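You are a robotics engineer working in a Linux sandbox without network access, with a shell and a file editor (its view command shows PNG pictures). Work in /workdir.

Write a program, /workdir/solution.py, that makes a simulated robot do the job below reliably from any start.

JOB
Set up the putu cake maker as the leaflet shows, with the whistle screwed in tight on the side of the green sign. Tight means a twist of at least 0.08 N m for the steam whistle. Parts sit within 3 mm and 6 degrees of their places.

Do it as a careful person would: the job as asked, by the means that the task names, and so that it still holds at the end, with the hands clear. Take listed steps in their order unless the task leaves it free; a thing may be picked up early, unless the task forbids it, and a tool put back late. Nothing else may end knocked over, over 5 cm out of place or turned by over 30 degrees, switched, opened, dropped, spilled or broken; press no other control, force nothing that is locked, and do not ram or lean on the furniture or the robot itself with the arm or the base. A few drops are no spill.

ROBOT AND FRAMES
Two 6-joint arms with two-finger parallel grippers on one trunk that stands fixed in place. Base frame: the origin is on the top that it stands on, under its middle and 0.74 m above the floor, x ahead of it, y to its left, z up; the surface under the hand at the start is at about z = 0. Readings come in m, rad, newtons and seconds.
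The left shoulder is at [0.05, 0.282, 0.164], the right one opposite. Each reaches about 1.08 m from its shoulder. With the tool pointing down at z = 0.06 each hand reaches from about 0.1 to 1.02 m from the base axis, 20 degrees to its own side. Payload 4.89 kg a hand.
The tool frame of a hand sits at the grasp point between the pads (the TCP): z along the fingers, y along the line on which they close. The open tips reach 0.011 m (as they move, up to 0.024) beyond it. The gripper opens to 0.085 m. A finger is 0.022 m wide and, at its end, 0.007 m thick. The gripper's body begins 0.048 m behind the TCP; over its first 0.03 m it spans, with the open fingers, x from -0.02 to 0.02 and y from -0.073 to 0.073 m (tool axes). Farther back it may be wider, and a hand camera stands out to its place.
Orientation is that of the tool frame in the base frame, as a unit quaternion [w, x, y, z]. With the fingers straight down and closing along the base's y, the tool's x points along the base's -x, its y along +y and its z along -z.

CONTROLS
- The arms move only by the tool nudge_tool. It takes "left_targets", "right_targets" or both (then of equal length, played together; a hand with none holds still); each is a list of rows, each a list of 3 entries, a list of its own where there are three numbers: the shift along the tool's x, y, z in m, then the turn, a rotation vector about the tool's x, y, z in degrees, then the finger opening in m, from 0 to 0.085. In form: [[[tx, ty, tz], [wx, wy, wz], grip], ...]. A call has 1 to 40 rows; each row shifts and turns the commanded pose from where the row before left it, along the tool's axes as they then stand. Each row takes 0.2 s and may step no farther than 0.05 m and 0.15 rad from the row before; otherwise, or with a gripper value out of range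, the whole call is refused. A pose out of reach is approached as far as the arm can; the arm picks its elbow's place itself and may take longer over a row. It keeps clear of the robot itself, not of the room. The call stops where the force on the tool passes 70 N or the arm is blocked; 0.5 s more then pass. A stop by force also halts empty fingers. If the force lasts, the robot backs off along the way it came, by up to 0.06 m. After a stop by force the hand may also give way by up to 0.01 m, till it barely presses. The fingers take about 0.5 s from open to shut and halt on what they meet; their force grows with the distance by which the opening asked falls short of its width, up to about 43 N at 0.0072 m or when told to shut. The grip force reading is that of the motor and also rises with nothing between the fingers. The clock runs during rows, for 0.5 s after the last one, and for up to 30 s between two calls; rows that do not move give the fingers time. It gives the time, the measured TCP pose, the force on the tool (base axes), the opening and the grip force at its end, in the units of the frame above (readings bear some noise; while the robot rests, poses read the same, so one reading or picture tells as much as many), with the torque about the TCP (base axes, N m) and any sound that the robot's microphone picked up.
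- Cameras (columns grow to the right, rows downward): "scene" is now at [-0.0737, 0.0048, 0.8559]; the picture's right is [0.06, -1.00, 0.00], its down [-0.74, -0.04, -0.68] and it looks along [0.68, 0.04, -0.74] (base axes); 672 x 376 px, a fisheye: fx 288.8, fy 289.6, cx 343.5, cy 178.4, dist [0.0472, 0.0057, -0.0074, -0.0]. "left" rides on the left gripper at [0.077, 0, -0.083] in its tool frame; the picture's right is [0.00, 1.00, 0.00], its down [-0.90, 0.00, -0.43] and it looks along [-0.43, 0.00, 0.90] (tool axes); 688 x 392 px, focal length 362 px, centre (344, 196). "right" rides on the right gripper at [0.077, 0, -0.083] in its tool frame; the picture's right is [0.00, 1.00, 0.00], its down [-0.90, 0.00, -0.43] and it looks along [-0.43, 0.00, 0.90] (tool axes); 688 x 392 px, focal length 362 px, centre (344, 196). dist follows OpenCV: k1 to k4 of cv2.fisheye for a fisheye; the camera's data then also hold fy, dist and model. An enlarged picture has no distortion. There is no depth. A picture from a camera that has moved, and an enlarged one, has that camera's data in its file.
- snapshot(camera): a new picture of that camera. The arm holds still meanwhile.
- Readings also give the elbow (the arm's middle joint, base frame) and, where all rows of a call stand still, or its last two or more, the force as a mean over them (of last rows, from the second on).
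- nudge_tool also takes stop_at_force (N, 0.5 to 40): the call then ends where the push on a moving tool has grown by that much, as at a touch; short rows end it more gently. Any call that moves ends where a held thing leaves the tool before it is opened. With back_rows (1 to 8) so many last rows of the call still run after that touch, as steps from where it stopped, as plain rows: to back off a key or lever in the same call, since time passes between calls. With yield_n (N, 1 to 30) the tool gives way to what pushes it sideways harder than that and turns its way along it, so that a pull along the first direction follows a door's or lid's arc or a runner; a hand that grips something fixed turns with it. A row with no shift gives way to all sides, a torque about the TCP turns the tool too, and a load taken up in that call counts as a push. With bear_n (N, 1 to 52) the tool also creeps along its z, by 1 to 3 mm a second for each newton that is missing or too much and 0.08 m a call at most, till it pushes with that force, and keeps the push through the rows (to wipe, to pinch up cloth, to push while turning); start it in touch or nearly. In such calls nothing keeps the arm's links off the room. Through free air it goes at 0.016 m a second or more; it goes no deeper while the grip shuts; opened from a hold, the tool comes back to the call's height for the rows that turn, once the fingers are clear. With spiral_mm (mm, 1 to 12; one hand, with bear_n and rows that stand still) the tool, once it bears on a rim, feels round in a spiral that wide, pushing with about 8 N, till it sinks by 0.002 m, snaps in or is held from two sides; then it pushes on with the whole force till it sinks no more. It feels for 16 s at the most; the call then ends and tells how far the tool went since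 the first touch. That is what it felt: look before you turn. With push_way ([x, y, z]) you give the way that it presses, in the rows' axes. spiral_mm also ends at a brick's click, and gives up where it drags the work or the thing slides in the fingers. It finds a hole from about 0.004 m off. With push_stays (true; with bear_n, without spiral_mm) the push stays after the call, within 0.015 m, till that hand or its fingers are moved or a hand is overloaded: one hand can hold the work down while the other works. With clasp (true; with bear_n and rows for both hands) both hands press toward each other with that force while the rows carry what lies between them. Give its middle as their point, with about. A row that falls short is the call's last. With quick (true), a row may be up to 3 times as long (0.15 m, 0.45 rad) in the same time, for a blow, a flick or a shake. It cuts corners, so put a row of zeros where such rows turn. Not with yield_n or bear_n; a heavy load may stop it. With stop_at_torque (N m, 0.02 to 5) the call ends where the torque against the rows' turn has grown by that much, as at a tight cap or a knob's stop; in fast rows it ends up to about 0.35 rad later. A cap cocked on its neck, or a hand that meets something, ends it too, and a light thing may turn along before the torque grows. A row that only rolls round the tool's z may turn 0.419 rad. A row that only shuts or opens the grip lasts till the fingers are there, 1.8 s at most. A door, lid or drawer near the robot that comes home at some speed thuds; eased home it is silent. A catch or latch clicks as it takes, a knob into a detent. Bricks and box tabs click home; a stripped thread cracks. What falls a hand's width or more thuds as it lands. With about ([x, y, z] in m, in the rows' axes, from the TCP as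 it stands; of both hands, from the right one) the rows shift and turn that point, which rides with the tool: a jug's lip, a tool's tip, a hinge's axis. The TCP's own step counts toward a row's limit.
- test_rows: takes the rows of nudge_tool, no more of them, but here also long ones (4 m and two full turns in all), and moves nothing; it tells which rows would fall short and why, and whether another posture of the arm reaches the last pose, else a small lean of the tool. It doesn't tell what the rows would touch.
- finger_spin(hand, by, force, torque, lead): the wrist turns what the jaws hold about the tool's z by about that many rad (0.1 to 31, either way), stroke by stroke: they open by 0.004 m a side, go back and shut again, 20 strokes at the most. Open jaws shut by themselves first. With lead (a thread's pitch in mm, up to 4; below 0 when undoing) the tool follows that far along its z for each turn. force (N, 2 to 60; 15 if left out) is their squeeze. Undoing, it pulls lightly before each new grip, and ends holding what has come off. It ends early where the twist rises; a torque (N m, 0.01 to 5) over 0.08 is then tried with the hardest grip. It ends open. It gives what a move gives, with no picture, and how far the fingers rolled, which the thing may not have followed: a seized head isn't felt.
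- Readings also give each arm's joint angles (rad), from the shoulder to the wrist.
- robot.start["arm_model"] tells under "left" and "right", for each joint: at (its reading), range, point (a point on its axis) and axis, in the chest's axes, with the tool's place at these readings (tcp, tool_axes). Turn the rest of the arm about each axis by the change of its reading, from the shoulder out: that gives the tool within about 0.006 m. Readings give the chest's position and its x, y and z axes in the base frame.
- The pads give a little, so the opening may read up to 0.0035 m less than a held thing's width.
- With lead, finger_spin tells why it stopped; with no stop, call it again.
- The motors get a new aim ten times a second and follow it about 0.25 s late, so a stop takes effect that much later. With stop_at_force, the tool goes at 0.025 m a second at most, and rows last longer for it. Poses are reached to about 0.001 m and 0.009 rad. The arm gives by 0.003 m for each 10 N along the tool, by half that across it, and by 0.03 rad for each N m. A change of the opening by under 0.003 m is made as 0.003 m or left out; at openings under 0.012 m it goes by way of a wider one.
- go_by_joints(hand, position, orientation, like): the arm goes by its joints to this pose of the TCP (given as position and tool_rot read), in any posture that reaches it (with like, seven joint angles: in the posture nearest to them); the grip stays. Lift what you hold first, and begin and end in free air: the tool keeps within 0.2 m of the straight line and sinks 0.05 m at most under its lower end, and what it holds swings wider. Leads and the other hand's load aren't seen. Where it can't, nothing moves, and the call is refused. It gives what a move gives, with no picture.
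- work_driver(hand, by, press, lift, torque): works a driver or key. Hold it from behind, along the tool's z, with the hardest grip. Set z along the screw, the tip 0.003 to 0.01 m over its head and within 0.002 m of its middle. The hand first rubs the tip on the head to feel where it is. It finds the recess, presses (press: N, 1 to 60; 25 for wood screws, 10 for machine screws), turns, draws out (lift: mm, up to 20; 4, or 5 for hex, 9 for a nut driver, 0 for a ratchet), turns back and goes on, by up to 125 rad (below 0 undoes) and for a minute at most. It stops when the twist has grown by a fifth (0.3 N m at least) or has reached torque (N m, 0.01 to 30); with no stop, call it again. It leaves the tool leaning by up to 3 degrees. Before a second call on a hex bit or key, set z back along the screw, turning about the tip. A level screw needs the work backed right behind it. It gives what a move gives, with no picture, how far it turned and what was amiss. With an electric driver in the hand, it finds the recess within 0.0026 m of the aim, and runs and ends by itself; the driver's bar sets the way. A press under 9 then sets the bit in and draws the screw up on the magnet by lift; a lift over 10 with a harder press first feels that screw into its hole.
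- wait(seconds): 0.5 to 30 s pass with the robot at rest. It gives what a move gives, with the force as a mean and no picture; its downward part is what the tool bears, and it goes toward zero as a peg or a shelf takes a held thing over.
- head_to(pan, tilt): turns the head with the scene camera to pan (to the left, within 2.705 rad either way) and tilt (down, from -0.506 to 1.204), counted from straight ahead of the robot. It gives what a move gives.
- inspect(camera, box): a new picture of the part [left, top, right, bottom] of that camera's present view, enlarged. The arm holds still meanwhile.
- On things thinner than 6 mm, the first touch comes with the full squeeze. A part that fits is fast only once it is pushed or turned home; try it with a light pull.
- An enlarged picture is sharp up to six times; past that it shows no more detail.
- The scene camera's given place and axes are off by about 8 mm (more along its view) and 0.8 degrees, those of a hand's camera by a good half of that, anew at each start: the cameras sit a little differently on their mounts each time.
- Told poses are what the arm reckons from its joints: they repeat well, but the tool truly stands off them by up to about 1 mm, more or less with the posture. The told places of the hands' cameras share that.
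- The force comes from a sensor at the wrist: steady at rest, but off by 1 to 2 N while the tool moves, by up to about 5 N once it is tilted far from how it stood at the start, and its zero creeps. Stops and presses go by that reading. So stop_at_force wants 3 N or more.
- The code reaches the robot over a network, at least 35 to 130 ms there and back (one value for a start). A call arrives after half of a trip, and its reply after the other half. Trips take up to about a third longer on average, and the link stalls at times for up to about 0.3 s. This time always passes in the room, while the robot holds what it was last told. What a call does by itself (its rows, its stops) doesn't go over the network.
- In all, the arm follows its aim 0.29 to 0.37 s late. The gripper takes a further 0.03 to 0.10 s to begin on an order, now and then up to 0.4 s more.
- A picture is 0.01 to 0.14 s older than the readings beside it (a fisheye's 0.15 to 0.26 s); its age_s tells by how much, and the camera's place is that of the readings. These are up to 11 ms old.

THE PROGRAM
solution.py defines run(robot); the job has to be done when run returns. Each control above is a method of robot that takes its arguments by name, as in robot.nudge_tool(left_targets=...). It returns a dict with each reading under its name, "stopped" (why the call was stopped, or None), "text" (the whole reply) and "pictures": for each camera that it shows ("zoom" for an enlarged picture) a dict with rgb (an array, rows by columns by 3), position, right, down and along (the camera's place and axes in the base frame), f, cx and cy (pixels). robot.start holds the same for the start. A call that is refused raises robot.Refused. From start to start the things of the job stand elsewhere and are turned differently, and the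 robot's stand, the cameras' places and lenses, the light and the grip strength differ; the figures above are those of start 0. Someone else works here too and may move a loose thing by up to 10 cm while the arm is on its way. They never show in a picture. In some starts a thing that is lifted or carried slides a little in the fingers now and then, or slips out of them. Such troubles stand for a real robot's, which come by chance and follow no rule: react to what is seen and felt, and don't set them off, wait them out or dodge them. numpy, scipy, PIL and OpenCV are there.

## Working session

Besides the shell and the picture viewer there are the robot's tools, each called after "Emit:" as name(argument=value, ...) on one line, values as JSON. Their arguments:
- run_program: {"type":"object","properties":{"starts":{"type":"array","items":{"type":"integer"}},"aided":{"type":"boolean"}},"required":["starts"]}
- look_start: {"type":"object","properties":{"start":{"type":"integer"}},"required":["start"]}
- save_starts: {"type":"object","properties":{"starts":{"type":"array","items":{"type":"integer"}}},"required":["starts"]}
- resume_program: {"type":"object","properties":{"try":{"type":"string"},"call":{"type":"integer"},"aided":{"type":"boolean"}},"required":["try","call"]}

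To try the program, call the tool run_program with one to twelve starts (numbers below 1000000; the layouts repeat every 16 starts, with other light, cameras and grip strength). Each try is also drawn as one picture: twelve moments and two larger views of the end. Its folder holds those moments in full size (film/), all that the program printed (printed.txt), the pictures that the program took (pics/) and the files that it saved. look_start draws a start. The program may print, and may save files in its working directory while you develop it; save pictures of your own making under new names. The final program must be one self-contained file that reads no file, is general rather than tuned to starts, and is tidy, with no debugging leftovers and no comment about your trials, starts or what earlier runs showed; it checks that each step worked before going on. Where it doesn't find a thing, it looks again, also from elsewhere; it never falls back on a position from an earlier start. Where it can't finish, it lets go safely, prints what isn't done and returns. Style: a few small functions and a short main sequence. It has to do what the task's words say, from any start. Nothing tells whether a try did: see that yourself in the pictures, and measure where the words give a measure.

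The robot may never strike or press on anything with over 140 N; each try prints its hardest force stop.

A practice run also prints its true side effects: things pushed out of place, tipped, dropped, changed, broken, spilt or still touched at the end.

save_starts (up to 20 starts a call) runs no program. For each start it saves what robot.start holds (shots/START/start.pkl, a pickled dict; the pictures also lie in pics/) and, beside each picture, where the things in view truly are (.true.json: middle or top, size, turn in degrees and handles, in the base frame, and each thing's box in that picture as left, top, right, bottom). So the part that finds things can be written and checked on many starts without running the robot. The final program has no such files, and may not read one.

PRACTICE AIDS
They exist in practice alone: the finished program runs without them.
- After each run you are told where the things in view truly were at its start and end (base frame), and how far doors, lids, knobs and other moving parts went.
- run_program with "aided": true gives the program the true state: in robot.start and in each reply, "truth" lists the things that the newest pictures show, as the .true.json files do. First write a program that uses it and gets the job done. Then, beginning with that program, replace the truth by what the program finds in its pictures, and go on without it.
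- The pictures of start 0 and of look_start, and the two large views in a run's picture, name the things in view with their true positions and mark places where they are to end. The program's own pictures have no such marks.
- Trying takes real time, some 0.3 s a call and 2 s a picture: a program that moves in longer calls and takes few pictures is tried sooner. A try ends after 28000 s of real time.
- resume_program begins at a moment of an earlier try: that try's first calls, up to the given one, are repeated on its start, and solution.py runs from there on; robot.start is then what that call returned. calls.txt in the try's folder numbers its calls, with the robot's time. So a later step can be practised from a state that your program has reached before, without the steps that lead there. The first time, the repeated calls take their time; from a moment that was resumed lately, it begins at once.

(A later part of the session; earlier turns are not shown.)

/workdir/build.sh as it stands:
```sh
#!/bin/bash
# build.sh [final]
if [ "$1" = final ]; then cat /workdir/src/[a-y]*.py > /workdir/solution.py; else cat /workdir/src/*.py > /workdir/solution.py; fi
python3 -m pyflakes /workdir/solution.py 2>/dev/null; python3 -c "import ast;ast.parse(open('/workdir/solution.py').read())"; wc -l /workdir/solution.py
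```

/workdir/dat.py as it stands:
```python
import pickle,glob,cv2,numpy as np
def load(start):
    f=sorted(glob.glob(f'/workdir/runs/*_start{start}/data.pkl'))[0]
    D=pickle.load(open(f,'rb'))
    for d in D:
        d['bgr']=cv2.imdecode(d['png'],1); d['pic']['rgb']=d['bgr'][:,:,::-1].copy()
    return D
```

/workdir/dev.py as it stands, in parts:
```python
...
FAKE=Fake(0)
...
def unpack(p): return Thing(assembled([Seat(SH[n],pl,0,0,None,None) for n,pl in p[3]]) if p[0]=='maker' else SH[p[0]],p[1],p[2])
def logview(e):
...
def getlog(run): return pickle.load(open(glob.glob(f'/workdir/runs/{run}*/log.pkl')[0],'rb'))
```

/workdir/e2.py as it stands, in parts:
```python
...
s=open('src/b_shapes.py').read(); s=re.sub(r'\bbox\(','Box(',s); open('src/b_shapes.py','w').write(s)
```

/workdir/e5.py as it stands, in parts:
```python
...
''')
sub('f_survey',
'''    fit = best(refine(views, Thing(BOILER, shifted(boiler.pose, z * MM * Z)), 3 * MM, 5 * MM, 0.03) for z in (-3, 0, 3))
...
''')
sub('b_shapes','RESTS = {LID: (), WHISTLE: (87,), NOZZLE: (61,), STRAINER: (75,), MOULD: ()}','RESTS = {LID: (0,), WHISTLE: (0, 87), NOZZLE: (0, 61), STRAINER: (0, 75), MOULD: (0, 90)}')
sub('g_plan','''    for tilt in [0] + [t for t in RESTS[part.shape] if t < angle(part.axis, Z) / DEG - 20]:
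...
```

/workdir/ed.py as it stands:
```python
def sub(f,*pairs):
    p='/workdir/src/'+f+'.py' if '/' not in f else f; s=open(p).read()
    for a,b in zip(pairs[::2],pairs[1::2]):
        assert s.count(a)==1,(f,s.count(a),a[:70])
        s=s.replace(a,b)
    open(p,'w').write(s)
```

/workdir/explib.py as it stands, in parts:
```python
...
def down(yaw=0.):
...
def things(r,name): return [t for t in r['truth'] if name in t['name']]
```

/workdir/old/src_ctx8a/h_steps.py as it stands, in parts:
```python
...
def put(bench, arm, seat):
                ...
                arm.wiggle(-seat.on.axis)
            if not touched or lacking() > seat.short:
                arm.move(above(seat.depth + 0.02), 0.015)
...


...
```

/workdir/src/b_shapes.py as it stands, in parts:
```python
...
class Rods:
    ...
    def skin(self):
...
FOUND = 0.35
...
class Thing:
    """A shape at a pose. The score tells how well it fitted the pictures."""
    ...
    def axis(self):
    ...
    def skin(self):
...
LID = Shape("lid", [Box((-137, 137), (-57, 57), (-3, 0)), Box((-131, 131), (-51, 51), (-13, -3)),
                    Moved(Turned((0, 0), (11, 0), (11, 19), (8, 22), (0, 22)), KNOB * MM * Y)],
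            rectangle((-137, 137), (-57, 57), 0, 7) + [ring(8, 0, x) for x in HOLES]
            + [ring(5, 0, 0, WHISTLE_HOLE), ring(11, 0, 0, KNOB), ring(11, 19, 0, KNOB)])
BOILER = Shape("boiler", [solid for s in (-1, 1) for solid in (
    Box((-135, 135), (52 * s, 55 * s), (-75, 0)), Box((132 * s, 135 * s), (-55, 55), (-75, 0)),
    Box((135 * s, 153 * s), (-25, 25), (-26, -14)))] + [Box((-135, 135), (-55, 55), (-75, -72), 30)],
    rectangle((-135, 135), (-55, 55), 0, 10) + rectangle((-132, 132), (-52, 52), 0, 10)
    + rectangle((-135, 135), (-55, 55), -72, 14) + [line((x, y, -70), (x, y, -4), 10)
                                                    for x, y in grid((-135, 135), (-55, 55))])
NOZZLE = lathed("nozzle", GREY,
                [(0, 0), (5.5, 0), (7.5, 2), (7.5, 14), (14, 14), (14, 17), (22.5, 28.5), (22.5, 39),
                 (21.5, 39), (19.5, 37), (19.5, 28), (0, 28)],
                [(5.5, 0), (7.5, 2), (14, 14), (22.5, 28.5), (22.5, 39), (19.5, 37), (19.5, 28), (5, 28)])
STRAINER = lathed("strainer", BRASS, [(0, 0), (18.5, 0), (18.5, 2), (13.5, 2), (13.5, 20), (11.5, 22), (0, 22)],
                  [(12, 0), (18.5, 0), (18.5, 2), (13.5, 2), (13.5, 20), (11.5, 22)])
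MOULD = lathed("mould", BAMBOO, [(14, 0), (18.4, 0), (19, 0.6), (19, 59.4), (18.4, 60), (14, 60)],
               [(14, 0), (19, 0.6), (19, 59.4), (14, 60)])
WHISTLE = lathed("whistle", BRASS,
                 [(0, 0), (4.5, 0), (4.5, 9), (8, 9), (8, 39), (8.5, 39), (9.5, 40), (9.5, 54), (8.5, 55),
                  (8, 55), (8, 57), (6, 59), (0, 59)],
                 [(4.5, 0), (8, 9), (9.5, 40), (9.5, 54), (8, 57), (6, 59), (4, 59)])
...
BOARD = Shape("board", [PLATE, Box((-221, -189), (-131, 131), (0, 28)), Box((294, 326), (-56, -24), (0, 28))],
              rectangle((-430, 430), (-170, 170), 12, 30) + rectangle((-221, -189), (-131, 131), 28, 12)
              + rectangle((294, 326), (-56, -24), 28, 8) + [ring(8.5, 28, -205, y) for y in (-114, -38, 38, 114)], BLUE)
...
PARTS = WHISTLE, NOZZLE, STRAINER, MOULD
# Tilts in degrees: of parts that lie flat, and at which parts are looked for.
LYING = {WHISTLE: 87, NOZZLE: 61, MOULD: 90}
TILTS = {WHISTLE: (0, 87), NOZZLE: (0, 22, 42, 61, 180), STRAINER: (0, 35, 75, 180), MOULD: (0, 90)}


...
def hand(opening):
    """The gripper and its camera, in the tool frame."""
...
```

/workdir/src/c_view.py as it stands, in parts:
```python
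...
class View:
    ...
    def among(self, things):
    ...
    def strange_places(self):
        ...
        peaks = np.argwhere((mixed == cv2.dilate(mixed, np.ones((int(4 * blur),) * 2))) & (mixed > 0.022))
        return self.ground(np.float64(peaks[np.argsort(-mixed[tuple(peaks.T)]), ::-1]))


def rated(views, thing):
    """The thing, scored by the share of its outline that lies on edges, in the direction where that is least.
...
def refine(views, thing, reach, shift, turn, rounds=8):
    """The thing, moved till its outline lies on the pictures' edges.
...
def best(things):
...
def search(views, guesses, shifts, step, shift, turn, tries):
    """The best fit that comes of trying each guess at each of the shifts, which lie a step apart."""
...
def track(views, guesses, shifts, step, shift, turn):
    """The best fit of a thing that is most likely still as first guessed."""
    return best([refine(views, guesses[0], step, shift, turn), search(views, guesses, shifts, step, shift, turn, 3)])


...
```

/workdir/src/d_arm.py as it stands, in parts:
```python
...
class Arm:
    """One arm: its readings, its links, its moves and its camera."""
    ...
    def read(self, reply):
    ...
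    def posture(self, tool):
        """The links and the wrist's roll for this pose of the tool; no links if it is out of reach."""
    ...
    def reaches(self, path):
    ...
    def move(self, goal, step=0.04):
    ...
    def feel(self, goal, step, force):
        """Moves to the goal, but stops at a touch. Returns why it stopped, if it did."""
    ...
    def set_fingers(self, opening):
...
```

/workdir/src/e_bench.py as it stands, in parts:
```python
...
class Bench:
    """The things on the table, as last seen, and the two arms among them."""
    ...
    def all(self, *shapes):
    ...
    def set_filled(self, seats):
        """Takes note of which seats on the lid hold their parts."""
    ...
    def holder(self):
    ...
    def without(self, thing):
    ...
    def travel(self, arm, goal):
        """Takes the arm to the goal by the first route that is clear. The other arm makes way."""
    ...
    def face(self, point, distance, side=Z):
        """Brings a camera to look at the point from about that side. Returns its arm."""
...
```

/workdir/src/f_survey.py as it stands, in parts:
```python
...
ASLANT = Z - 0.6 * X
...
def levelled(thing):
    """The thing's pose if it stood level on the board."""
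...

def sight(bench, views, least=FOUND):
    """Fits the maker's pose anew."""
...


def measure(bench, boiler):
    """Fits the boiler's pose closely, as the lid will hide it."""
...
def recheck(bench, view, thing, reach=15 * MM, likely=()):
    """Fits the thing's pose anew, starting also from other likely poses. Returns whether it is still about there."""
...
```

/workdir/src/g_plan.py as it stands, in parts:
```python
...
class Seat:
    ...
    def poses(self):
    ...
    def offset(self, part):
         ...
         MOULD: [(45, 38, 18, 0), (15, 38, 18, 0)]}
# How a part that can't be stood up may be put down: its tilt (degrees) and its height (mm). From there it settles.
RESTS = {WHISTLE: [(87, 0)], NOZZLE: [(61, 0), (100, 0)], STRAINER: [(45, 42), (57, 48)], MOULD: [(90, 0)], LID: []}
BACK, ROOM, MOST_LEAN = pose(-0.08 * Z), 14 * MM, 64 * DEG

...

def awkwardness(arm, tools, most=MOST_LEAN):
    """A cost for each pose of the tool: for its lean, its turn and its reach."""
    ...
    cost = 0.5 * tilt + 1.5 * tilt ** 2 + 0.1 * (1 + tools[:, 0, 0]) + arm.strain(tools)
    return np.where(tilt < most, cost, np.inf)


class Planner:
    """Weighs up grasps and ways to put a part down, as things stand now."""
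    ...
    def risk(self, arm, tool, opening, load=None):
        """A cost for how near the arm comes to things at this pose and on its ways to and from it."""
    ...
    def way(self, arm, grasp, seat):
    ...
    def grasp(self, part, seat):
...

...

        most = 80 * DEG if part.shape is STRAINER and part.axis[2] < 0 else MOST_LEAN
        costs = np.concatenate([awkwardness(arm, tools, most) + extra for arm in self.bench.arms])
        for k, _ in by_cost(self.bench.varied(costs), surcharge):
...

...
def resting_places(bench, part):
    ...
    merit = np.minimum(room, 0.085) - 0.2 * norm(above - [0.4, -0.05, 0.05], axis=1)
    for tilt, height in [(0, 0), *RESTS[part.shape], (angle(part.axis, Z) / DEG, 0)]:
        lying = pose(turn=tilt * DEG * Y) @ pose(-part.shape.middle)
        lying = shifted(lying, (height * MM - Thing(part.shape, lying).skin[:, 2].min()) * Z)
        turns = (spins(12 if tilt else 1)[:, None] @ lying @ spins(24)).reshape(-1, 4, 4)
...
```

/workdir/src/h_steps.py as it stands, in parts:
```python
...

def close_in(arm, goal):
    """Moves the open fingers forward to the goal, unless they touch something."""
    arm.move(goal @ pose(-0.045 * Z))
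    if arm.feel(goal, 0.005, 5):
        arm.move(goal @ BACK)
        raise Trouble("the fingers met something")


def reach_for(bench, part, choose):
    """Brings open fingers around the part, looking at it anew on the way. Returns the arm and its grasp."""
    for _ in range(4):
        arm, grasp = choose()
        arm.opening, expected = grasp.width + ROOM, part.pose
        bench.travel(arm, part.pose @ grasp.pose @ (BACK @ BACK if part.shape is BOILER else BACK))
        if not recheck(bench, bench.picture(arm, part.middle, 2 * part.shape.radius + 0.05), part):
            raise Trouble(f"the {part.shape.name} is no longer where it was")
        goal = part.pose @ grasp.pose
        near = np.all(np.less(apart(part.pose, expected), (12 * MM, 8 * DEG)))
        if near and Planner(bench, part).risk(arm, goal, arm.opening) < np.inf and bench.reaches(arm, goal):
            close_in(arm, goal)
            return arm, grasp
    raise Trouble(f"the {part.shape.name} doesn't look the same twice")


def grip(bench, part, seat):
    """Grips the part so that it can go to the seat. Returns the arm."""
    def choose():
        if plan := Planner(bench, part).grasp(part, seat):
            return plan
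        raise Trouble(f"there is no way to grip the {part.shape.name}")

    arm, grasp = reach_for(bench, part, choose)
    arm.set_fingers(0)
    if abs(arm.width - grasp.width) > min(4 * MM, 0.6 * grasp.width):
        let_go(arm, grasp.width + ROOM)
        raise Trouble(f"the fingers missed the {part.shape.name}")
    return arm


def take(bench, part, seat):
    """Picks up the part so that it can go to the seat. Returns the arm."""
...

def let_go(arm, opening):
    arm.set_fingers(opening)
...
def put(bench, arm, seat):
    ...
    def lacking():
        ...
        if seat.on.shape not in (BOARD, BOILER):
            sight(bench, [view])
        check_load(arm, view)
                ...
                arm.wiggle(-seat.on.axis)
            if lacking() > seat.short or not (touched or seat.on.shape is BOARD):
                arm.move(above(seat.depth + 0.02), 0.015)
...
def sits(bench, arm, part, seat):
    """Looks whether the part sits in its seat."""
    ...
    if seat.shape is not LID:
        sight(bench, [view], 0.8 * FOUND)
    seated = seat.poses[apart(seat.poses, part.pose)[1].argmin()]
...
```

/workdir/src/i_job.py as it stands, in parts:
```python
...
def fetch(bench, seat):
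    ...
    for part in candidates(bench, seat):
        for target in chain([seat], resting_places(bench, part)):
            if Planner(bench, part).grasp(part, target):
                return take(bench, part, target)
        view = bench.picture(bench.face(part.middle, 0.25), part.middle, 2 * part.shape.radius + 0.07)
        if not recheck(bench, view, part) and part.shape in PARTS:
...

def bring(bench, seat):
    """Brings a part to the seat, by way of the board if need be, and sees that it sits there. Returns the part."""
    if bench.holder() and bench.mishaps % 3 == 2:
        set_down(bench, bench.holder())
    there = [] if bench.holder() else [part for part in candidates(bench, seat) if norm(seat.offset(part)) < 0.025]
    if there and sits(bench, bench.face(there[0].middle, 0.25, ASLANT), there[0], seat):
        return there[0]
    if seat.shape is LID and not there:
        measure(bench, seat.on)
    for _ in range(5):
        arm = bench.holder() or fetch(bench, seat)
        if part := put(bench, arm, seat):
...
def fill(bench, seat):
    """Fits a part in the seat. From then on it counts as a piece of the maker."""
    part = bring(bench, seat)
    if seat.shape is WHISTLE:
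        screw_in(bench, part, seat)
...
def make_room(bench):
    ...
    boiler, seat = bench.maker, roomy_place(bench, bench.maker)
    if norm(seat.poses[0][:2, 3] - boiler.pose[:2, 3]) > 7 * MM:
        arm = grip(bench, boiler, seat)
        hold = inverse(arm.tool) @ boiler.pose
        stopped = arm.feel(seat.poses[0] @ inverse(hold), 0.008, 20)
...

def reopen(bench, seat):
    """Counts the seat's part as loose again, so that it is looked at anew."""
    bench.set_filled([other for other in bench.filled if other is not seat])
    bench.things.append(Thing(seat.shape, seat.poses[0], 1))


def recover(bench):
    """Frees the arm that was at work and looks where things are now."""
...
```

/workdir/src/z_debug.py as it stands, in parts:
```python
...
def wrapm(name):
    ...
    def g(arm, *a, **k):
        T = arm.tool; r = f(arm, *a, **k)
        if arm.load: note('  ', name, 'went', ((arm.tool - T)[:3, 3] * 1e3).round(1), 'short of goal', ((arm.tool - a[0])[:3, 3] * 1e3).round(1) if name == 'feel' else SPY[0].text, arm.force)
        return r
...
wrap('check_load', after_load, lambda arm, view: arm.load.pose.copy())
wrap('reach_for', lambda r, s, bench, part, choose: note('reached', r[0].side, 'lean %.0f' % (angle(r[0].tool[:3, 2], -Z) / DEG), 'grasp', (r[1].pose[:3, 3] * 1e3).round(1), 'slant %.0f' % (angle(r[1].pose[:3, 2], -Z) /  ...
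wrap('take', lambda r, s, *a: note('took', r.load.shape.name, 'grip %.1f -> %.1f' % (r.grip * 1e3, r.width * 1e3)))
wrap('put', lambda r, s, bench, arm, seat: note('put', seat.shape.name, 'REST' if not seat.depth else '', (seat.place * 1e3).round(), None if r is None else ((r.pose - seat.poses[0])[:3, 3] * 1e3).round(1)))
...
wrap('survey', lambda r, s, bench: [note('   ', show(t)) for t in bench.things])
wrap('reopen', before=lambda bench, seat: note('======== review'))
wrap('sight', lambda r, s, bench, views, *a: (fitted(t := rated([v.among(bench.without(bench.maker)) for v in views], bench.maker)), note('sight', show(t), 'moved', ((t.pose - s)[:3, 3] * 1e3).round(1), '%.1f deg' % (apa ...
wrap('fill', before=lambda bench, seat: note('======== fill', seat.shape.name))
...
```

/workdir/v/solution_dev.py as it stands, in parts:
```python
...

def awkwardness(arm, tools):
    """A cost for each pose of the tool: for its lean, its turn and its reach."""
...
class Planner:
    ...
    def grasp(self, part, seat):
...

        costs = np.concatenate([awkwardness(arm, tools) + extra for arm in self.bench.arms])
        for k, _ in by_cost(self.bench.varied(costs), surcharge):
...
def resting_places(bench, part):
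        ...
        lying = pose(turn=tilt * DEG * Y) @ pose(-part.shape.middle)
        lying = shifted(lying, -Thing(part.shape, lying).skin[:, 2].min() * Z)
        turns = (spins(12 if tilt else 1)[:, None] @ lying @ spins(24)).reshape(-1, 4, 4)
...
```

```bash
cd /workdir && grep -v "identify.*score 0\.[01]" runs/032_start53/log.txt | sed -n '/^c45[0-9] /,$p' | cut -c1-200 | head -70
```

```text
c451 t983 p95 sight maker [ 254.5 -138.    87.8] tilt 0 yaw -103.0 score 0.47 moved [ 0.5 -0.3 -1.5] 0.3 deg err [ 0.4  0.  -1.7] (true tilt 0)
c451 t983 p95 recheck True mould [279.6 -35.  135.7] tilt 3 yaw -103.0 score 0.59 moved [ 3.2 -0.5 -0.7] 3.3 deg err [ 1.6  0.  -0.3] (true tilt 0)
c451 t983 p95 sits True [ 1.5 -0.2  0.7] 3.2 deg
c451 t983 p95 ======== review
c451 t983 p95 ======== fill mould
c454 t989 p96 sight maker [ 254.6 -138.    87.6] tilt 1 yaw -103.3 score 0.48 moved [ 0.1  0.  -0.2] 0.4 deg err [ 0.6  0.  -1.9] (true tilt 0)
c454 t989 p96 recheck True mould [264.1 -94.9 136.1] tilt 2 yaw -103.3 score 0.57 moved [1.  0.2 1.2] 2.1 deg err [1.1 0.1 0.1] (true tilt 0)
c454 t989 p96 sits True [-0.2  0.3  1.4] 1.7 deg
c454 t989 p96 ======== review
c454 t989 p96 ======== fill mould
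c457 t994 p97 sight maker [ 254.7 -137.2   88.8] tilt 0 yaw -103.1 score 0.47 moved [0.1 0.7 1.2] 0.4 deg err [ 0.6  0.8 -0.7] (true tilt 0)
c457 t994 p97 recheck True mould [ 244.  -179.6  135.2] tilt 2 yaw -103.3 score 0.58 moved [0.7 1.2 0.8] 1.3 deg err [ 1.   0.4 -0.8] (true tilt 0)
c457 t994 p97 sits True [-0.4  0.4 -0.6] 1.5 deg
c457 t994 p97 ======== review
c457 t994 p97 ======== fill mould
c460 t1000 p98 sight maker [ 255.6 -136.8   86.5] tilt 0 yaw -104.8 score 0.34 moved [ 0.9  0.5 -2.3] 1.7 deg err [ 1.6  1.3 -3. ] (true tilt 0)
c460 t1000 p98 recheck True mould [ 231.4 -240.8  134.7] tilt 1 yaw -104.8 score 0.58 moved [ 1.1 -0.3 -1. ] 1.7 deg err [ 1.4  0.2 -1.3] (true tilt 0)
c460 t1000 p98 sits False [ 2.9 -1.7  0.9] 0.6 deg
c463 t1016 p99 recheck True mould [ 231.2 -240.3  134.7] tilt 1 yaw -104.8 score 0.60 moved [-0.3  0.7 -0.1] 0.4 deg err [ 1.2  0.7 -1.3] (true tilt 0)
c466 t1020 p99 reached right lean 1 grasp [ 0.  -0.  49.9] slant 0 w 0.038
c468 t1023 p99 took mould grip 36.9 -> 36.9
c471 t1025 p100 sight raised the maker is no longer where it was
c471 t1025 p100 put raised the maker is no longer where it was
c471 t1025 p100 fill raised the maker is no longer where it was
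c471 t1025 p100 ## Mishap: the maker is no longer where it was.
c482 t1041 p103 scanned [ 229. -239.    0.] 
c482 t1041 p103 ======== fill mould
c487 t1055 p104 sight raised the maker is no longer where it was
c487 t1055 p104 put raised the maker is no longer where it was
c487 t1055 p104 fill raised the maker is no longer where it was
c487 t1055 p104 ## Mishap: the maker is no longer where it was.
c498 t1071 p107 scanned [ 229. -239.    0.] 
c498 t1071 p107 ======== fill mould
c503 t1085 p108 load mould [434.5 -49.8  77. ] tilt 1 yaw -134.8 score 0.45 slid [-0.2 -0.2  0.2] 1.2 deg err [ 0.5  0.2 -1. ] (true tilt 1)
c507 t1090 p108    feel went [-0.7  0.2 -5. ] short of goal [-0.3  0.2  3.6] [ 0.3  0.5 -0.1]
c509 t1093 p108 put mould REST [-80. 100.  12.] [-0.4  0.3 -1.4]
c512 t1100 p109 recheck True mould [433.7 -49.5  42.5] tilt 1 yaw -135.2 score 0.61 moved [-0.2 -0.1  1.9] 1.1 deg err [-0.3  0.5  0.5] (true tilt 0)
c515 t1105 p109 reached right lean 1 grasp [ 0.  -0.  49.9] slant 0 w 0.038
c517 t1108 p109 took mould grip 37.2 -> 37.2
c520 t1113 p110 sight raised the maker is no longer where it was
c520 t1113 p110 put raised the maker is no longer where it was
c520 t1113 p110 fill raised the maker is no longer where it was
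c520 t1113 p110 ## Mishap: the maker is no longer where it was.
c531 t1129 p113 scanned [ 229. -239.    0.] 
c531 t1129 p113 ======== fill mould
c536 t1142 p114 sight maker [ 254.3 -138.1   89.5] tilt 0 yaw -103.3 score 0.36 moved [-1.3 -1.3  3. ] 1.5 deg err [ 0.4 -0.1 -0. ] (true tilt 0)
c536 t1142 p114 load mould [ 228.4 -240.3  188.5] tilt 1 yaw -90.1 score 0.47 slid [-1.3 -0.5  1.6] 0.9 deg err [ 0.4  0.7 -1.5] (true tilt 1)
c540 t1154 p114    feel went [  0.3   0.5 -26.8] short of goal [-0.2  0.7  2.7] [ 0.3 -0.1 -0.8]
c542 t1157 p114 put mould  [106.   0.  16.] [-0.4  0.5 -2.3]
c543 t1157 p115 sight maker [ 254.2 -137.2   88.6] tilt 0 yaw -103.2 score 0.36 moved [-0.2  0.9 -0.9] 0.2 deg err [ 0.2  0.8 -0.9] (true tilt 0)
c543 t1157 p115 recheck True mould [ 230.2 -240.7  134.5] tilt 1 yaw -88.2 score 0.61 moved [0.8 0.2 0.3] 1.0 deg err [ 1.2  0.3 -1.5] (true tilt 0)
c543 t1157 p115 sits True [ 0.3 -0.4 -1.2] 0.6 deg
c543 t1157 p115 ## The putu cake maker is set up.
```

```bash
cd /workdir && cat sl2.py; python3 sl2.py 2 1 032_start53:98 032_start53:100 032_start53:104 032_start53:114; sed -n '176,182p' runs/032_start66/calls.txt | cut -c1-400
```

```text
# sl2.py cols scale run:idx[n] ...   (n = no overlay)
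import sys
from dev import *
ims=[]; cache={}
for a in sys.argv[3:]:
    run,i=a.split(':'); plain=i.endswith('n'); i=int(i.rstrip('n'))
    if run not in cache: cache[run]=getlog(run+'/../'+run) if False else pickle.load(open(f'runs/{run}/log.pkl','rb'))
    e=cache[run][i]; v=logview(e); v.covers=v.covers[:1]
    im=draw(v,[] if plain else [unpack(p) for p in e['fits']],1); cv2.putText(im,'%s %d %s'%(run[4:],i,e['side']),(5,22),0,.7,(0,255,255),2); ims.append(im)
mont('v/a.png',ims,int(sys.argv[1]),float(sys.argv[2]))
176 363.2 s inspect
177 365.8 s test_rows
178 367.0 s nudge_tool
179 368.4 s nudge_tool
180 369.8 s nudge_tool
181 371.3 s nudge_tool
182 372.9 s nudge_tool
```

View /workdir/v/a.png

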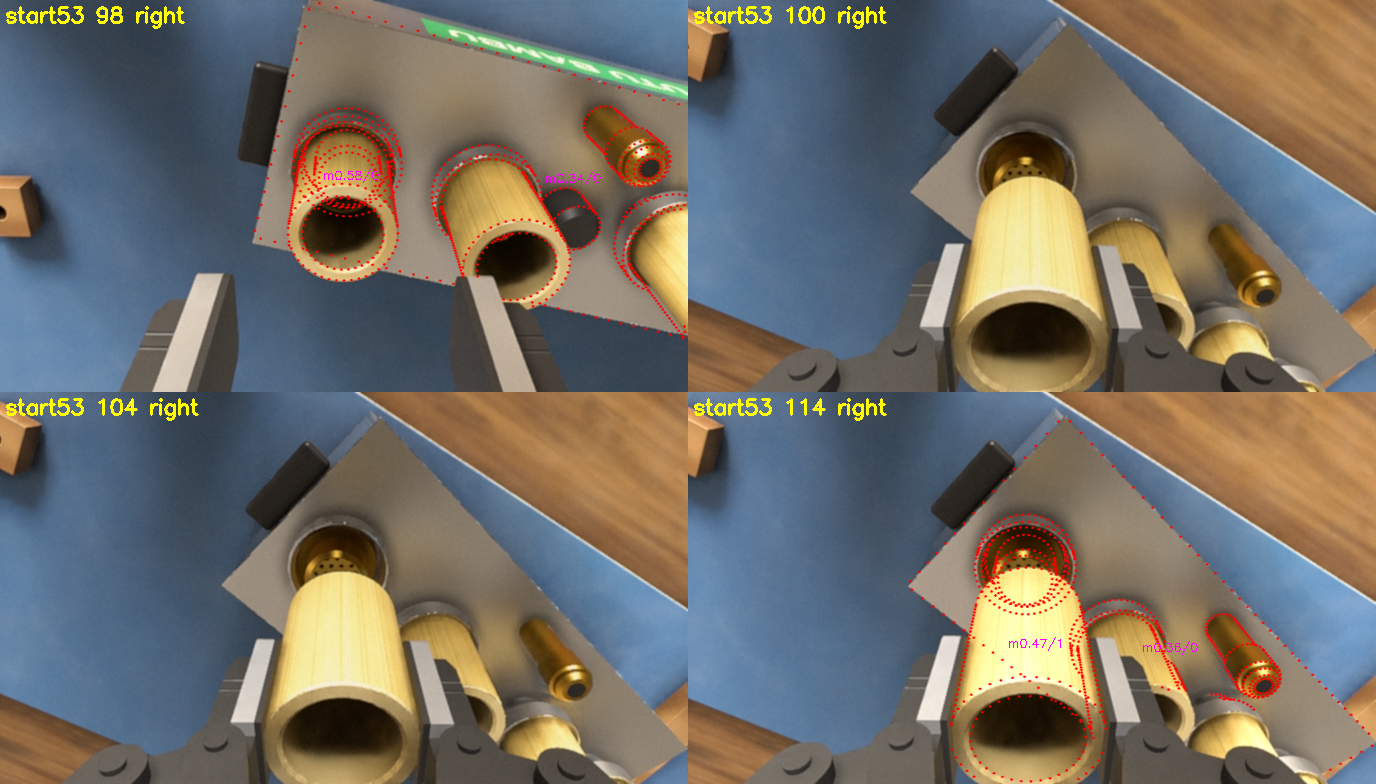

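```bash
cd /workdir && cat > t41.py <<'EOF'
# all maker sightings of runs 031, 032: re-fit with variants, compare with truth
from dev import *
import sys
D=[]
for f in sorted(glob.glob('runs/03[12]_*')):
    L=pickle.load(open(f+'/log.pkl','rb')); lines=open(f+'/log.txt').read().split('\n')
    ps=sorted({int(l.split()[2][1:]) for l in lines if ' sight ' in l})
    for p in ps:
        e=L[p]; m=[t for t in e['things'] if t[0]=='maker']; u=[t for t in e['truth'] or [] if t['name']=='boiler lid']
        if m and u: D.append((f[5:],p,e,u[0]))
pickle.dump(D,open('mk2.pkl','wb')); print(len(D))
EOF
python3 t41.py; grep -h " sight maker" runs/03[12]_*/log.txt | python3 -c "
import sys,re,numpy as np
R=[]
for l in sys.stdin:
    m=re.search(r'score ([\d.]+) moved \[(.*?)\] ([\d.]+) deg err \[(.*?)\]',l)
    if m: R.append([float(m[1]),float(m[3])]+[float(x) for x in m[4].split()])
R=np.array(R); print(len(R),'score',np.percentile(R[:,0],[0,1,5,25,50]),'turn',np.percentile(R[:,1],[50,90,99,100]),'xy',np.percentile(np.hypot(R[:,2],R[:,3]),[50,90,99,100]).round(1))
print(R[np.argsort(-R[:,1])[:8]])
"
cat > t42.py <<'EOF'
from dev import *
L=getlog('032_start53')
for p in (98,100,104):
    e=L[p]; th=[unpack(t) for t in e['things']]; m=[t for t in th if t.shape.name=='maker'][0]; v=logview(e).among([t for t in th if t is not m])
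    if p>98: m.pose=[unpack(t) for t in L[97]['things'] if t[0]=='maker'][0].pose
    g=Thing(m.shape,levelled(m)); print(p,'as is %.2f'%rated([v],g).score)
    for sh,tu in (((4,4,1),.03),((2,2,1),.01),((2,2,1),.004),((1,1,1),.004),((1,1,.5),.002)):
        f=refine([v],g,1.5*MM,np.array(sh)*MM,np.array([.004,.004,tu])); print('   ',sh,tu,'%.2f'%f.score,((f.pose-g.pose)[:3,3]*1e3).round(1),(turn_of(inverse(g.pose)@f.pose)/DEG).round(1))
EOF
python3 t42.py
```

```text
309
306 score [0.34   0.3705 0.4425 0.51   0.57  ] turn [0.2  0.4  1.19 1.7 ] xy [0.6 1.1 1.9 2.1]
[[ 0.34  1.7   1.6   1.3  -3.  ]
 [ 0.36  1.5   0.4  -0.1  -0.  ]
 [ 0.56  1.3   0.   -0.4  -1.2 ]
 [ 0.67  1.2   0.7  -0.7  -0.7 ]
 [ 0.64  1.    1.    0.   -1.5 ]
 [ 0.52  1.    0.1   0.2  -1.  ]
 [ 0.72  1.   -0.   -1.1  -0.8 ]
 [ 0.49  1.   -0.4  -1.   -0.7 ]]
98 as is 0.30
    (4, 4, 1) 0.03 0.34 [ 0.2  0.6 -0.9] [0.1 0.  0.1]
    (2, 2, 1) 0.01 0.34 [ 0.2  0.6 -0.9] [0.1 0.  0.1]
    (2, 2, 1) 0.004 0.34 [ 0.2  0.5 -1. ] [0.2 0.  0. ]
    (1, 1, 1) 0.004 0.34 [ 0.2  0.5 -0.9] [0.2 0.  0. ]
    (1, 1, 0.5) 0.002 0.32 [ 0.1  0.3 -0.4] [0.2 0.1 0. ]
100 as is 0.21
    (4, 4, 1) 0.03 0.37 [-1.1 -0.2  0.7] [-0.1 -0.1  0.2]
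    (2, 2, 1) 0.01 0.37 [-1.1 -0.2  0.7] [-0.1 -0.1  0.2]
    (2, 2, 1) 0.004 0.36 [-1.1 -0.3  0.7] [-0.1 -0.1  0.2]
    (1, 1, 1) 0.004 0.36 [-1.1 -0.2  0.7] [-0.1 -0.1  0.2]
    (1, 1, 0.5) 0.002 0.34 [-1.  -0.2  0.5] [-0.1 -0.1  0.1]
104 as is 0.29
    (4, 4, 1) 0.03 0.35 [-0.3 -0.3  0.7] [-0.1 -0.  -0. ]
    (2, 2, 1) 0.01 0.34 [-0.3 -0.3  0.7] [-0.1 -0.  -0. ]
    (2, 2, 1) 0.004 0.35 [-0.3 -0.3  0.7] [-0.1 -0.  -0. ]
    (1, 1, 1) 0.004 0.35 [-0.3 -0.3  0.7] [-0.1 -0.  -0. ]
    (1, 1, 0.5) 0.002 0.33 [-0.2 -0.1  0.5] [-0.1  0.  -0. ]
```

```bash
cd /workdir && cat > t43.py <<'EOF'
from dev import *
D=pickle.load(open('mk2.pkl','rb')); rng=np.random.default_rng(0); R=[]
class B: pass
for run,p,e,u in D[::3]:
    th=[unpack(t) for t in e['things']]; m=[t for t in th if t.shape.name=='maker'][0]; v=logview(e)
    b=Bench(FAKE); b.things=th; b.maker=m
    d=rng.uniform(.025,.1); m.pose=shifted(m.pose,d*level(rng.uniform(0,7)))
    sight(b,[v],0); R.append(rated([v.among(b.without(m))],m).score)
print(len(R),np.percentile(R,[50,90,95,99,100]).round(2))
EOF
OMP_NUM_THREADS=1 python3 t43.py
```

```text
103 [0.05 0.12 0.15 0.21 0.23]
```

```bash
cd /workdir && cat > t44.py <<'EOF'
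from dev import *
for run,ps in (('032_start66',(49,53,59,64)),('032_start50',(51,))):
    L=getlog(run)
    for p in ps:
        e=L[p]; w=[unpack(t) for t in e['things'] if t[0]=='whistle'][0]; T=e['tool']@inverse(BACK); g=inverse(w.pose)@T
        H=Thing(hand(round(e['width'],3)),T)
        print(run,p,e['side'],'lean %.0f'%(angle(T[:3,2],-Z)/DEG),'y tilt %.0f'%(np.arcsin(T[2,1])/DEG),'cam',T[2,0].round(2),'slant %.0f'%(angle(g[:3,2],-Z)/DEG),(g[:3,3]*1e3).round(1),'open %.0f'%(e['width']*1e3),'lowest',[round(carried(T,s.skin)[:,2].min()*1e3-12,1) for s in H.shape.solids])
        a=Arm(FAKE,e['side']); lk=a.posture(T)[0]; print('    links',((lk.centres[:,2]-lk.radii)[10:].min()*1e3).round())
EOF
python3 t44.py | sed 's/np.float64//g'; ls runs/032_start66 runs/032_start66/film; python3 sl2.py 2 1 032_start66:49 032_start66:59 032_start50:51 032_start50:57
```

```text
032_start66 49 left lean 42 y tilt 0 cam 0.67 slant 45 [-13.9   1.2  56.8] open 33 lowest [(1.5), (1.7), (6.7), (6.9), (21.0), (21.2), (46.4), (56.9), (103.2)]
    links 107.0
032_start66 53 left lean 42 y tilt 0 cam 0.67 slant 45 [-13.5   0.3  57.1] open 33 lowest [(1.1), (1.3), (6.3), (6.5), (20.6), (20.8), (46.1), (56.5), (102.8)]
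    links 106.0
032_start66 59 left lean 42 y tilt 0 cam 0.67 slant 45 [-13.7  -0.4  54.3] open 33 lowest [(1.2), (1.4), (6.4), (6.6), (20.5), (20.8), (45.9), (56.3), (102.8)]
    links 106.0
032_start66 64 left lean 27 y tilt 0 cam 0.45 slant 60 [-17.5   1.   52.3] open 33 lowest [(3.1), (3.3), (9.3), (9.5), (30.6), (30.9), (61.2), (80.0), (109.0)]
    links 134.0
032_start50 51 right lean 42 y tilt 0 cam 0.67 slant 45 [-13.   -2.7  56.8] open 33 lowest [(0.5), (0.8), (5.7), (6.0), (20.0), (20.4), (45.4), (55.9), (102.2)]
    links 106.0
runs/032_start66:
calls.txt
film
film.png
log.pkl
log.txt
pics
printed.txt
solution.py

runs/032_start66/film:
00_0s.png
01_50s.png
02_89s.png
03_131s.png
04_189s.png
05_279s.png
06_354s.png
07_490s.png
08_715s.png
09_881s.png
10_1034s.png
11_1189s.png
```

View /workdir/v/a.png

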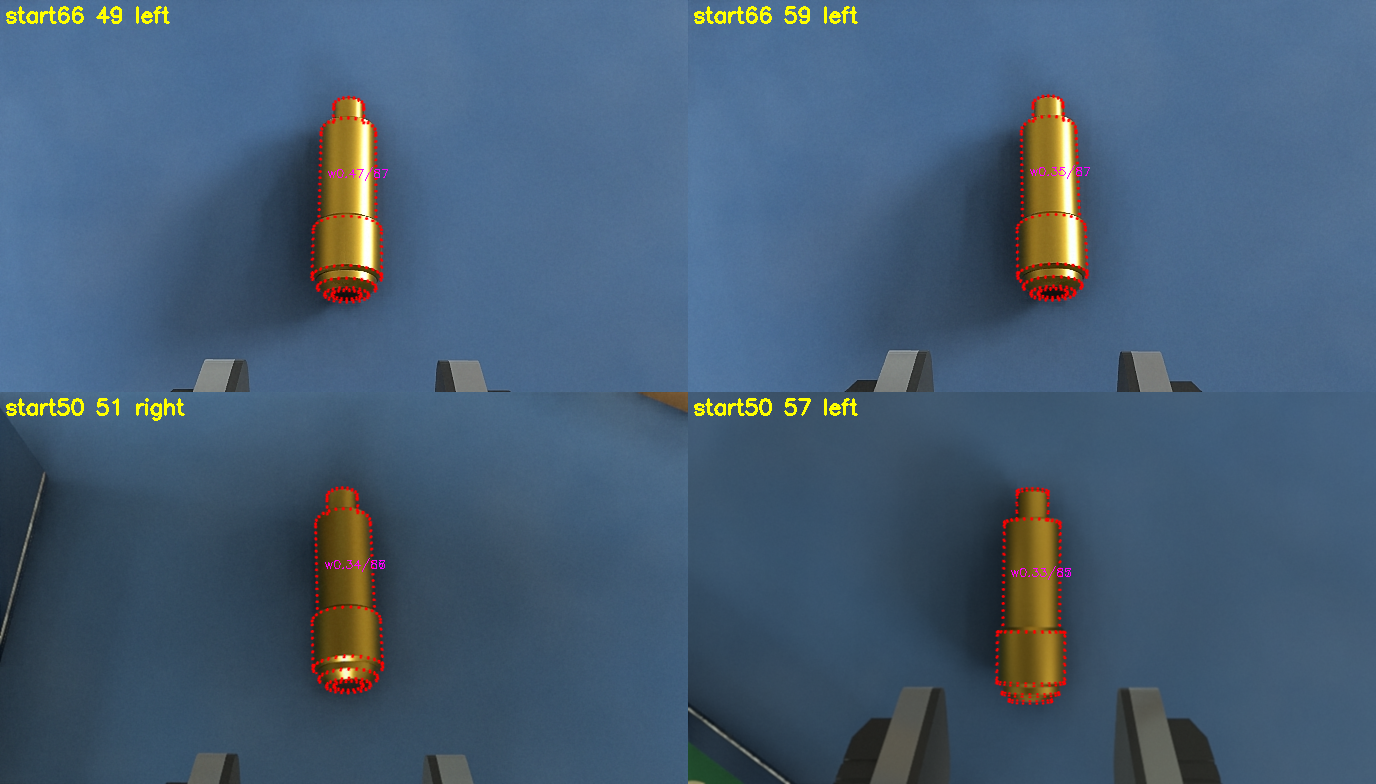

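```bash
cd /workdir && cat > e.py <<'EOF'
from ed import sub
sub('b_shapes','''LYING = {WHISTLE: 87, NOZZLE: 61, MOULD: 90}''','''LYING = {WHISTLE: 87, NOZZLE: 61, STRAINER: 105, MOULD: 90}''',
'''# Tilts in degrees: of parts that lie flat, and at which parts are looked for.
''','''# Tilts in degrees: of parts that lie flat, at which parts are looked for, and at which they may be put down.
''',
'''STRAINER: (0, 35, 75, 180), MOULD: (0, 90)}
''','''STRAINER: (0, 35, 105, 180), MOULD: (0, 90)}
RESTS = {WHISTLE: (0, 87), NOZZLE: (0, 61, 100), STRAINER: (0, 35, 105), MOULD: (0, 90), LID: (0,)}
''')
sub('c_view','''    return best([refine(views, guesses[0], step, shift, turn), search(views, guesses, shifts, step, shift, turn, 3)])
''','''    still, moved = refine(views, guesses[0], step, shift, turn), search(views, guesses, shifts, step, shift, turn, 3)
    return moved if moved.score > still.score + 0.02 else still
''')
sub('f_survey','''def sight(bench, views, least=FOUND):''','''def sight(bench, views, least=0.8 * FOUND):''')
sub('g_plan','''# How a part that can't be stood up may be put down: its tilt (degrees) and its height (mm). From there it settles.
RESTS = {WHISTLE: [(87, 0)], NOZZLE: [(61, 0), (100, 0)], STRAINER: [(45, 42), (57, 48)], MOULD: [(90, 0)], LID: []}
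''','',
'''def awkwardness(arm, tools, most=MOST_LEAN):''','''def awkwardness(arm, tools):''','''tilt < most''','''tilt < MOST_LEAN''',
'''        most = 80 * DEG if part.shape is STRAINER and part.axis[2] < 0 else MOST_LEAN
        costs = np.concatenate([awkwardness(arm, tools, most) + extra for arm in self.bench.arms])''',
'''        costs = np.concatenate([awkwardness(arm, tools) + extra for arm in self.bench.arms])''',
'''    for tilt, height in [(0, 0), *RESTS[part.shape], (angle(part.axis, Z) / DEG, 0)]:
''','''    for tilt in [*RESTS[part.shape], angle(part.axis, Z) / DEG] if part.shape in RESTS else []:
''','''shifted(lying, (height * MM - Thing(part.shape, lying).skin[:, 2].min()) * Z)''','''shifted(lying, -Thing(part.shape, lying).skin[:, 2].min() * Z)''')
s=open('src/h_steps.py').read()
a=s.index('def close_in'); b=s.index('def let_go')
s=s[:a]+'''def close_in(arm, goal):
    """Moves the open fingers forward to the goal, unless they touch something before they are about there."""
    arm.move(goal @ pose(-0.045 * Z))
    if arm.feel(goal, 0.005, 5) and apart(arm.tool, goal)[0] > 3.5 * MM:
        arm.move(goal @ BACK)
        raise Trouble("the fingers met something")


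def reach_for(bench, part, seat):
    """Brings open fingers around the part, looking at it anew on the way. Returns the arm and its grasp, if any.

    The grasp is one that takes the part to the seat, or else to where it is easier to take."""
    for _ in range(4):
        planner, targets = Planner(bench, part), chain([seat], resting_places(bench, part))
        arm, grasp = next(filter(None, (planner.grasp(part, target) for target in targets)), (None, None))
        if not arm:
            return None, None
        arm.opening, expected = grasp.width + ROOM, part.pose
        bench.travel(arm, part.pose @ grasp.pose @ (BACK @ BACK if part.shape is BOILER else BACK))
        if not recheck(bench, bench.picture(arm, part.middle, 2 * part.shape.radius + 0.05), part):
            raise Trouble(f"the {part.shape.name} is no longer where it was")
        goal = part.pose @ grasp.pose
        near = np.all(np.less(apart(part.pose, expected), (12 * MM, 8 * DEG)))
        if near and Planner(bench, part).risk(arm, goal, arm.opening) < np.inf and bench.reaches(arm, goal):
            close_in(arm, goal)
            return arm, grasp
    raise Trouble(f"the {part.shape.name} doesn't look the same twice")


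def grip(bench, part, seat):
    """Grips the part on its way to the seat. Returns the arm, unless there is no way."""
    arm, grasp = reach_for(bench, part, seat)
    if arm:
        arm.set_fingers(0)
        if abs(arm.width - grasp.width) > min(4 * MM, 0.6 * grasp.width):
            let_go(arm, grasp.width + ROOM)
            raise Trouble(f"the fingers missed the {part.shape.name}")
    return arm


def lift(bench, arm, part):
    bench.things.remove(part)
    arm.load, arm.grip = Thing(part.shape, inverse(arm.tool) @ part.pose), arm.width
    arm.move(shifted(arm.tool, 0.05 * Z), 0.015)


'''+s[b:]
open('src/h_steps.py','w').write(s)
sub('h_steps','''            if lacking() > seat.short or not (touched or seat.on.shape is BOARD):''','''            if not touched or lacking() > seat.short:''',
'''sight(bench, [view], 0.8 * FOUND)''','''sight(bench, [view])''')
sub('i_job','''        for target in chain([seat], resting_places(bench, part)):
            if Planner(bench, part).grasp(part, target):
                return take(bench, part, target)
''','''        if arm := grip(bench, part, seat):
            lift(bench, arm, part)
            return arm
''',
'''def bring(bench, seat):
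    """Brings a part to the seat, by way of the board if need be, and sees that it sits there. Returns the part."""
    if bench.holder() and bench.mishaps % 3 == 2:
        set_down(bench, bench.holder())
    there = [] if bench.holder() else [part for part in candidates(bench, seat) if norm(seat.offset(part)) < 0.025]
    if there and sits(bench, bench.face(there[0].middle, 0.25, ASLANT), there[0], seat):
        return there[0]
    if seat.shape is LID and not there:
        measure(bench, seat.on)
    for _ in range(5):
''','''def seated(bench, seat):
    """The part that sits in the seat already. It is looked for if one was left there or may have fallen in."""
    there = [part for part in bench.all(seat.shape) if norm(seat.offset(part)) < 0.025]
    if not there and seat.shape in PARTS and (bench.mishaps or not bench.all(seat.shape)):
        there = [Thing(seat.shape, seat.poses[0])]
        bench.things += there
    for part in there:
        if sits(bench, bench.face(part.middle, 0.25, ASLANT), part, seat):
            return part
        if part.shape in PARTS and not part.credible:
            bench.things.remove(part)
    return None


def bring(bench, seat):
    """Brings a part to the seat, by way of the board if need be, and sees that it sits there. Returns the part."""
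    if seat.shape is LID and not bench.holder() and norm(seat.offset(*bench.all(LID))) > 0.1:
        measure(bench, seat.on)
    for _ in range(5):
''','''    part = bring(bench, seat)
    if seat.shape is WHISTLE:''','''    part = seated(bench, seat)
    blocked = any(norm(seat.offset(other)) < 0.025 for other in bench.all(seat.shape))
    if bench.holder() and (blocked or bench.mishaps % 3 == 2):
        set_down(bench, bench.holder())
    part = part or bring(bench, seat)
    if seat.shape is WHISTLE:''',
'''    if norm(seat.poses[0][:2, 3] - boiler.pose[:2, 3]) > 7 * MM:
        arm = grip(bench, boiler, seat)
''','''    if norm(seat.poses[0][:2, 3] - boiler.pose[:2, 3]) > 7 * MM and (arm := grip(bench, boiler, seat)):
''','''def reopen(bench, seat):
    """Counts the seat's part as loose again, so that it is looked at anew."""
    bench.set_filled([other for other in bench.filled if other is not seat])
    bench.things.append(Thing(seat.shape, seat.poses[0], 1))


''','','''        reopen(bench, seat)
''','''        bench.set_filled([other for other in seats if other is not seat])
''')
sub('z_debug','''wrap('reach_for', lambda r, s, bench, part, choose: note(''','''wrap('reach_for', lambda r, s, bench, part, choose: note('no grasp') if not r[0] else note(''',
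'''wrap('take', lambda r, s, *a: note('took', r.load.shape.name, 'grip %.1f -> %.1f' % (r.grip * 1e3, r.width * 1e3)))''',
'''wrap('lift', lambda _, s, bench, r, part: note('took', r.load.shape.name, 'grip %.1f -> %.1f' % (r.grip * 1e3, r.width * 1e3)))''',
'''wrap('reopen', before=lambda bench, seat: note('======== review'))
''','',
'''        if arm.load: note('  ', name''','''        if arm.load or r: note('  ', name''')
EOF
python3 e.py; ./build.sh; sed -n 1,75p src/i_job.py
```

```text
1643 /workdir/solution.py


# ---------------------------------------------------------------- the job

def candidates(bench, seat):
    """The loose parts for this seat, with those on the maker first. Looks for more if there are none."""
    for side, spot in product((Z, ASLANT), [seat.poses[0][:3, 3], *SPOTS]):
        if parts := bench.all(seat.shape):
            return sorted(parts, key=lambda part: (-min(part.score, FOUND), bench.maker.distance(part.middle) > 0.04,
                                                   part.axis[2] < 0.9, norm(seat.offset(part))))
        with suppress(Trouble):
            scan(bench, spot, side)
    raise Defeat(f"a {seat.shape.name} is nowhere in sight")


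def fetch(bench, seat):
    """Picks up a part for the seat, or else to put it where it is easier to take. Returns the arm."""
    for part in candidates(bench, seat):
        if arm := grip(bench, part, seat):
            lift(bench, arm, part)
            return arm
        view = bench.picture(bench.face(part.middle, 0.25), part.middle, 2 * part.shape.radius + 0.07)
        if not recheck(bench, view, part) and part.shape in PARTS:
            bench.things.remove(part)
    raise Trouble(f"there is no way to grip a {seat.shape.name}")


def set_down(bench, arm):
    """Puts the load on a free place of the board."""
    if not any(put(bench, arm, rest) for rest in resting_places(bench, arm.held)):
        raise Trouble(f"there is no place for the {arm.load.shape.name}")


def seated(bench, seat):
    """The part that sits in the seat already. It is looked for if one was left there or may have fallen in."""
    there = [part for part in bench.all(seat.shape) if norm(seat.offset(part)) < 0.025]
    if not there and seat.shape in PARTS and (bench.mishaps or not bench.all(seat.shape)):
        there = [Thing(seat.shape, seat.poses[0])]
        bench.things += there
    for part in there:
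        if sits(bench, bench.face(part.middle, 0.25, ASLANT), part, seat):
            return part
        if part.shape in PARTS and not part.credible:
            bench.things.remove(part)
    return None


def bring(bench, seat):
    """Brings a part to the seat, by way of the board if need be, and sees that it sits there. Returns the part."""
    if seat.shape is LID and not bench.holder() and norm(seat.offset(*bench.all(LID))) > 0.1:
        measure(bench, seat.on)
    for _ in range(5):
        arm = bench.holder() or fetch(bench, seat)
        if part := put(bench, arm, seat):
            if sits(bench, arm, part, seat):
                return part
            raise Trouble(f"the {seat.shape.name} doesn't sit")
        set_down(bench, arm)
    raise Trouble(f"no arm gets the {seat.shape.name} to its place")


def fill(bench, seat):
    """Fits a part in the seat. From then on it counts as a piece of the maker."""
    part = seated(bench, seat)
    blocked = any(norm(seat.offset(other)) < 0.025 for other in bench.all(seat.shape))
    if bench.holder() and (blocked or bench.mishaps % 3 == 2):
        set_down(bench, bench.holder())
    part = part or bring(bench, seat)
    if seat.shape is WHISTLE:
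        screw_in(bench, part, seat)
    if seat.shape is LID:
        bench.maker.pose = part.pose
    bench.things.remove(part)
    bench.set_filled(bench.filled + [seat] * (seat.shape is not LID))
```

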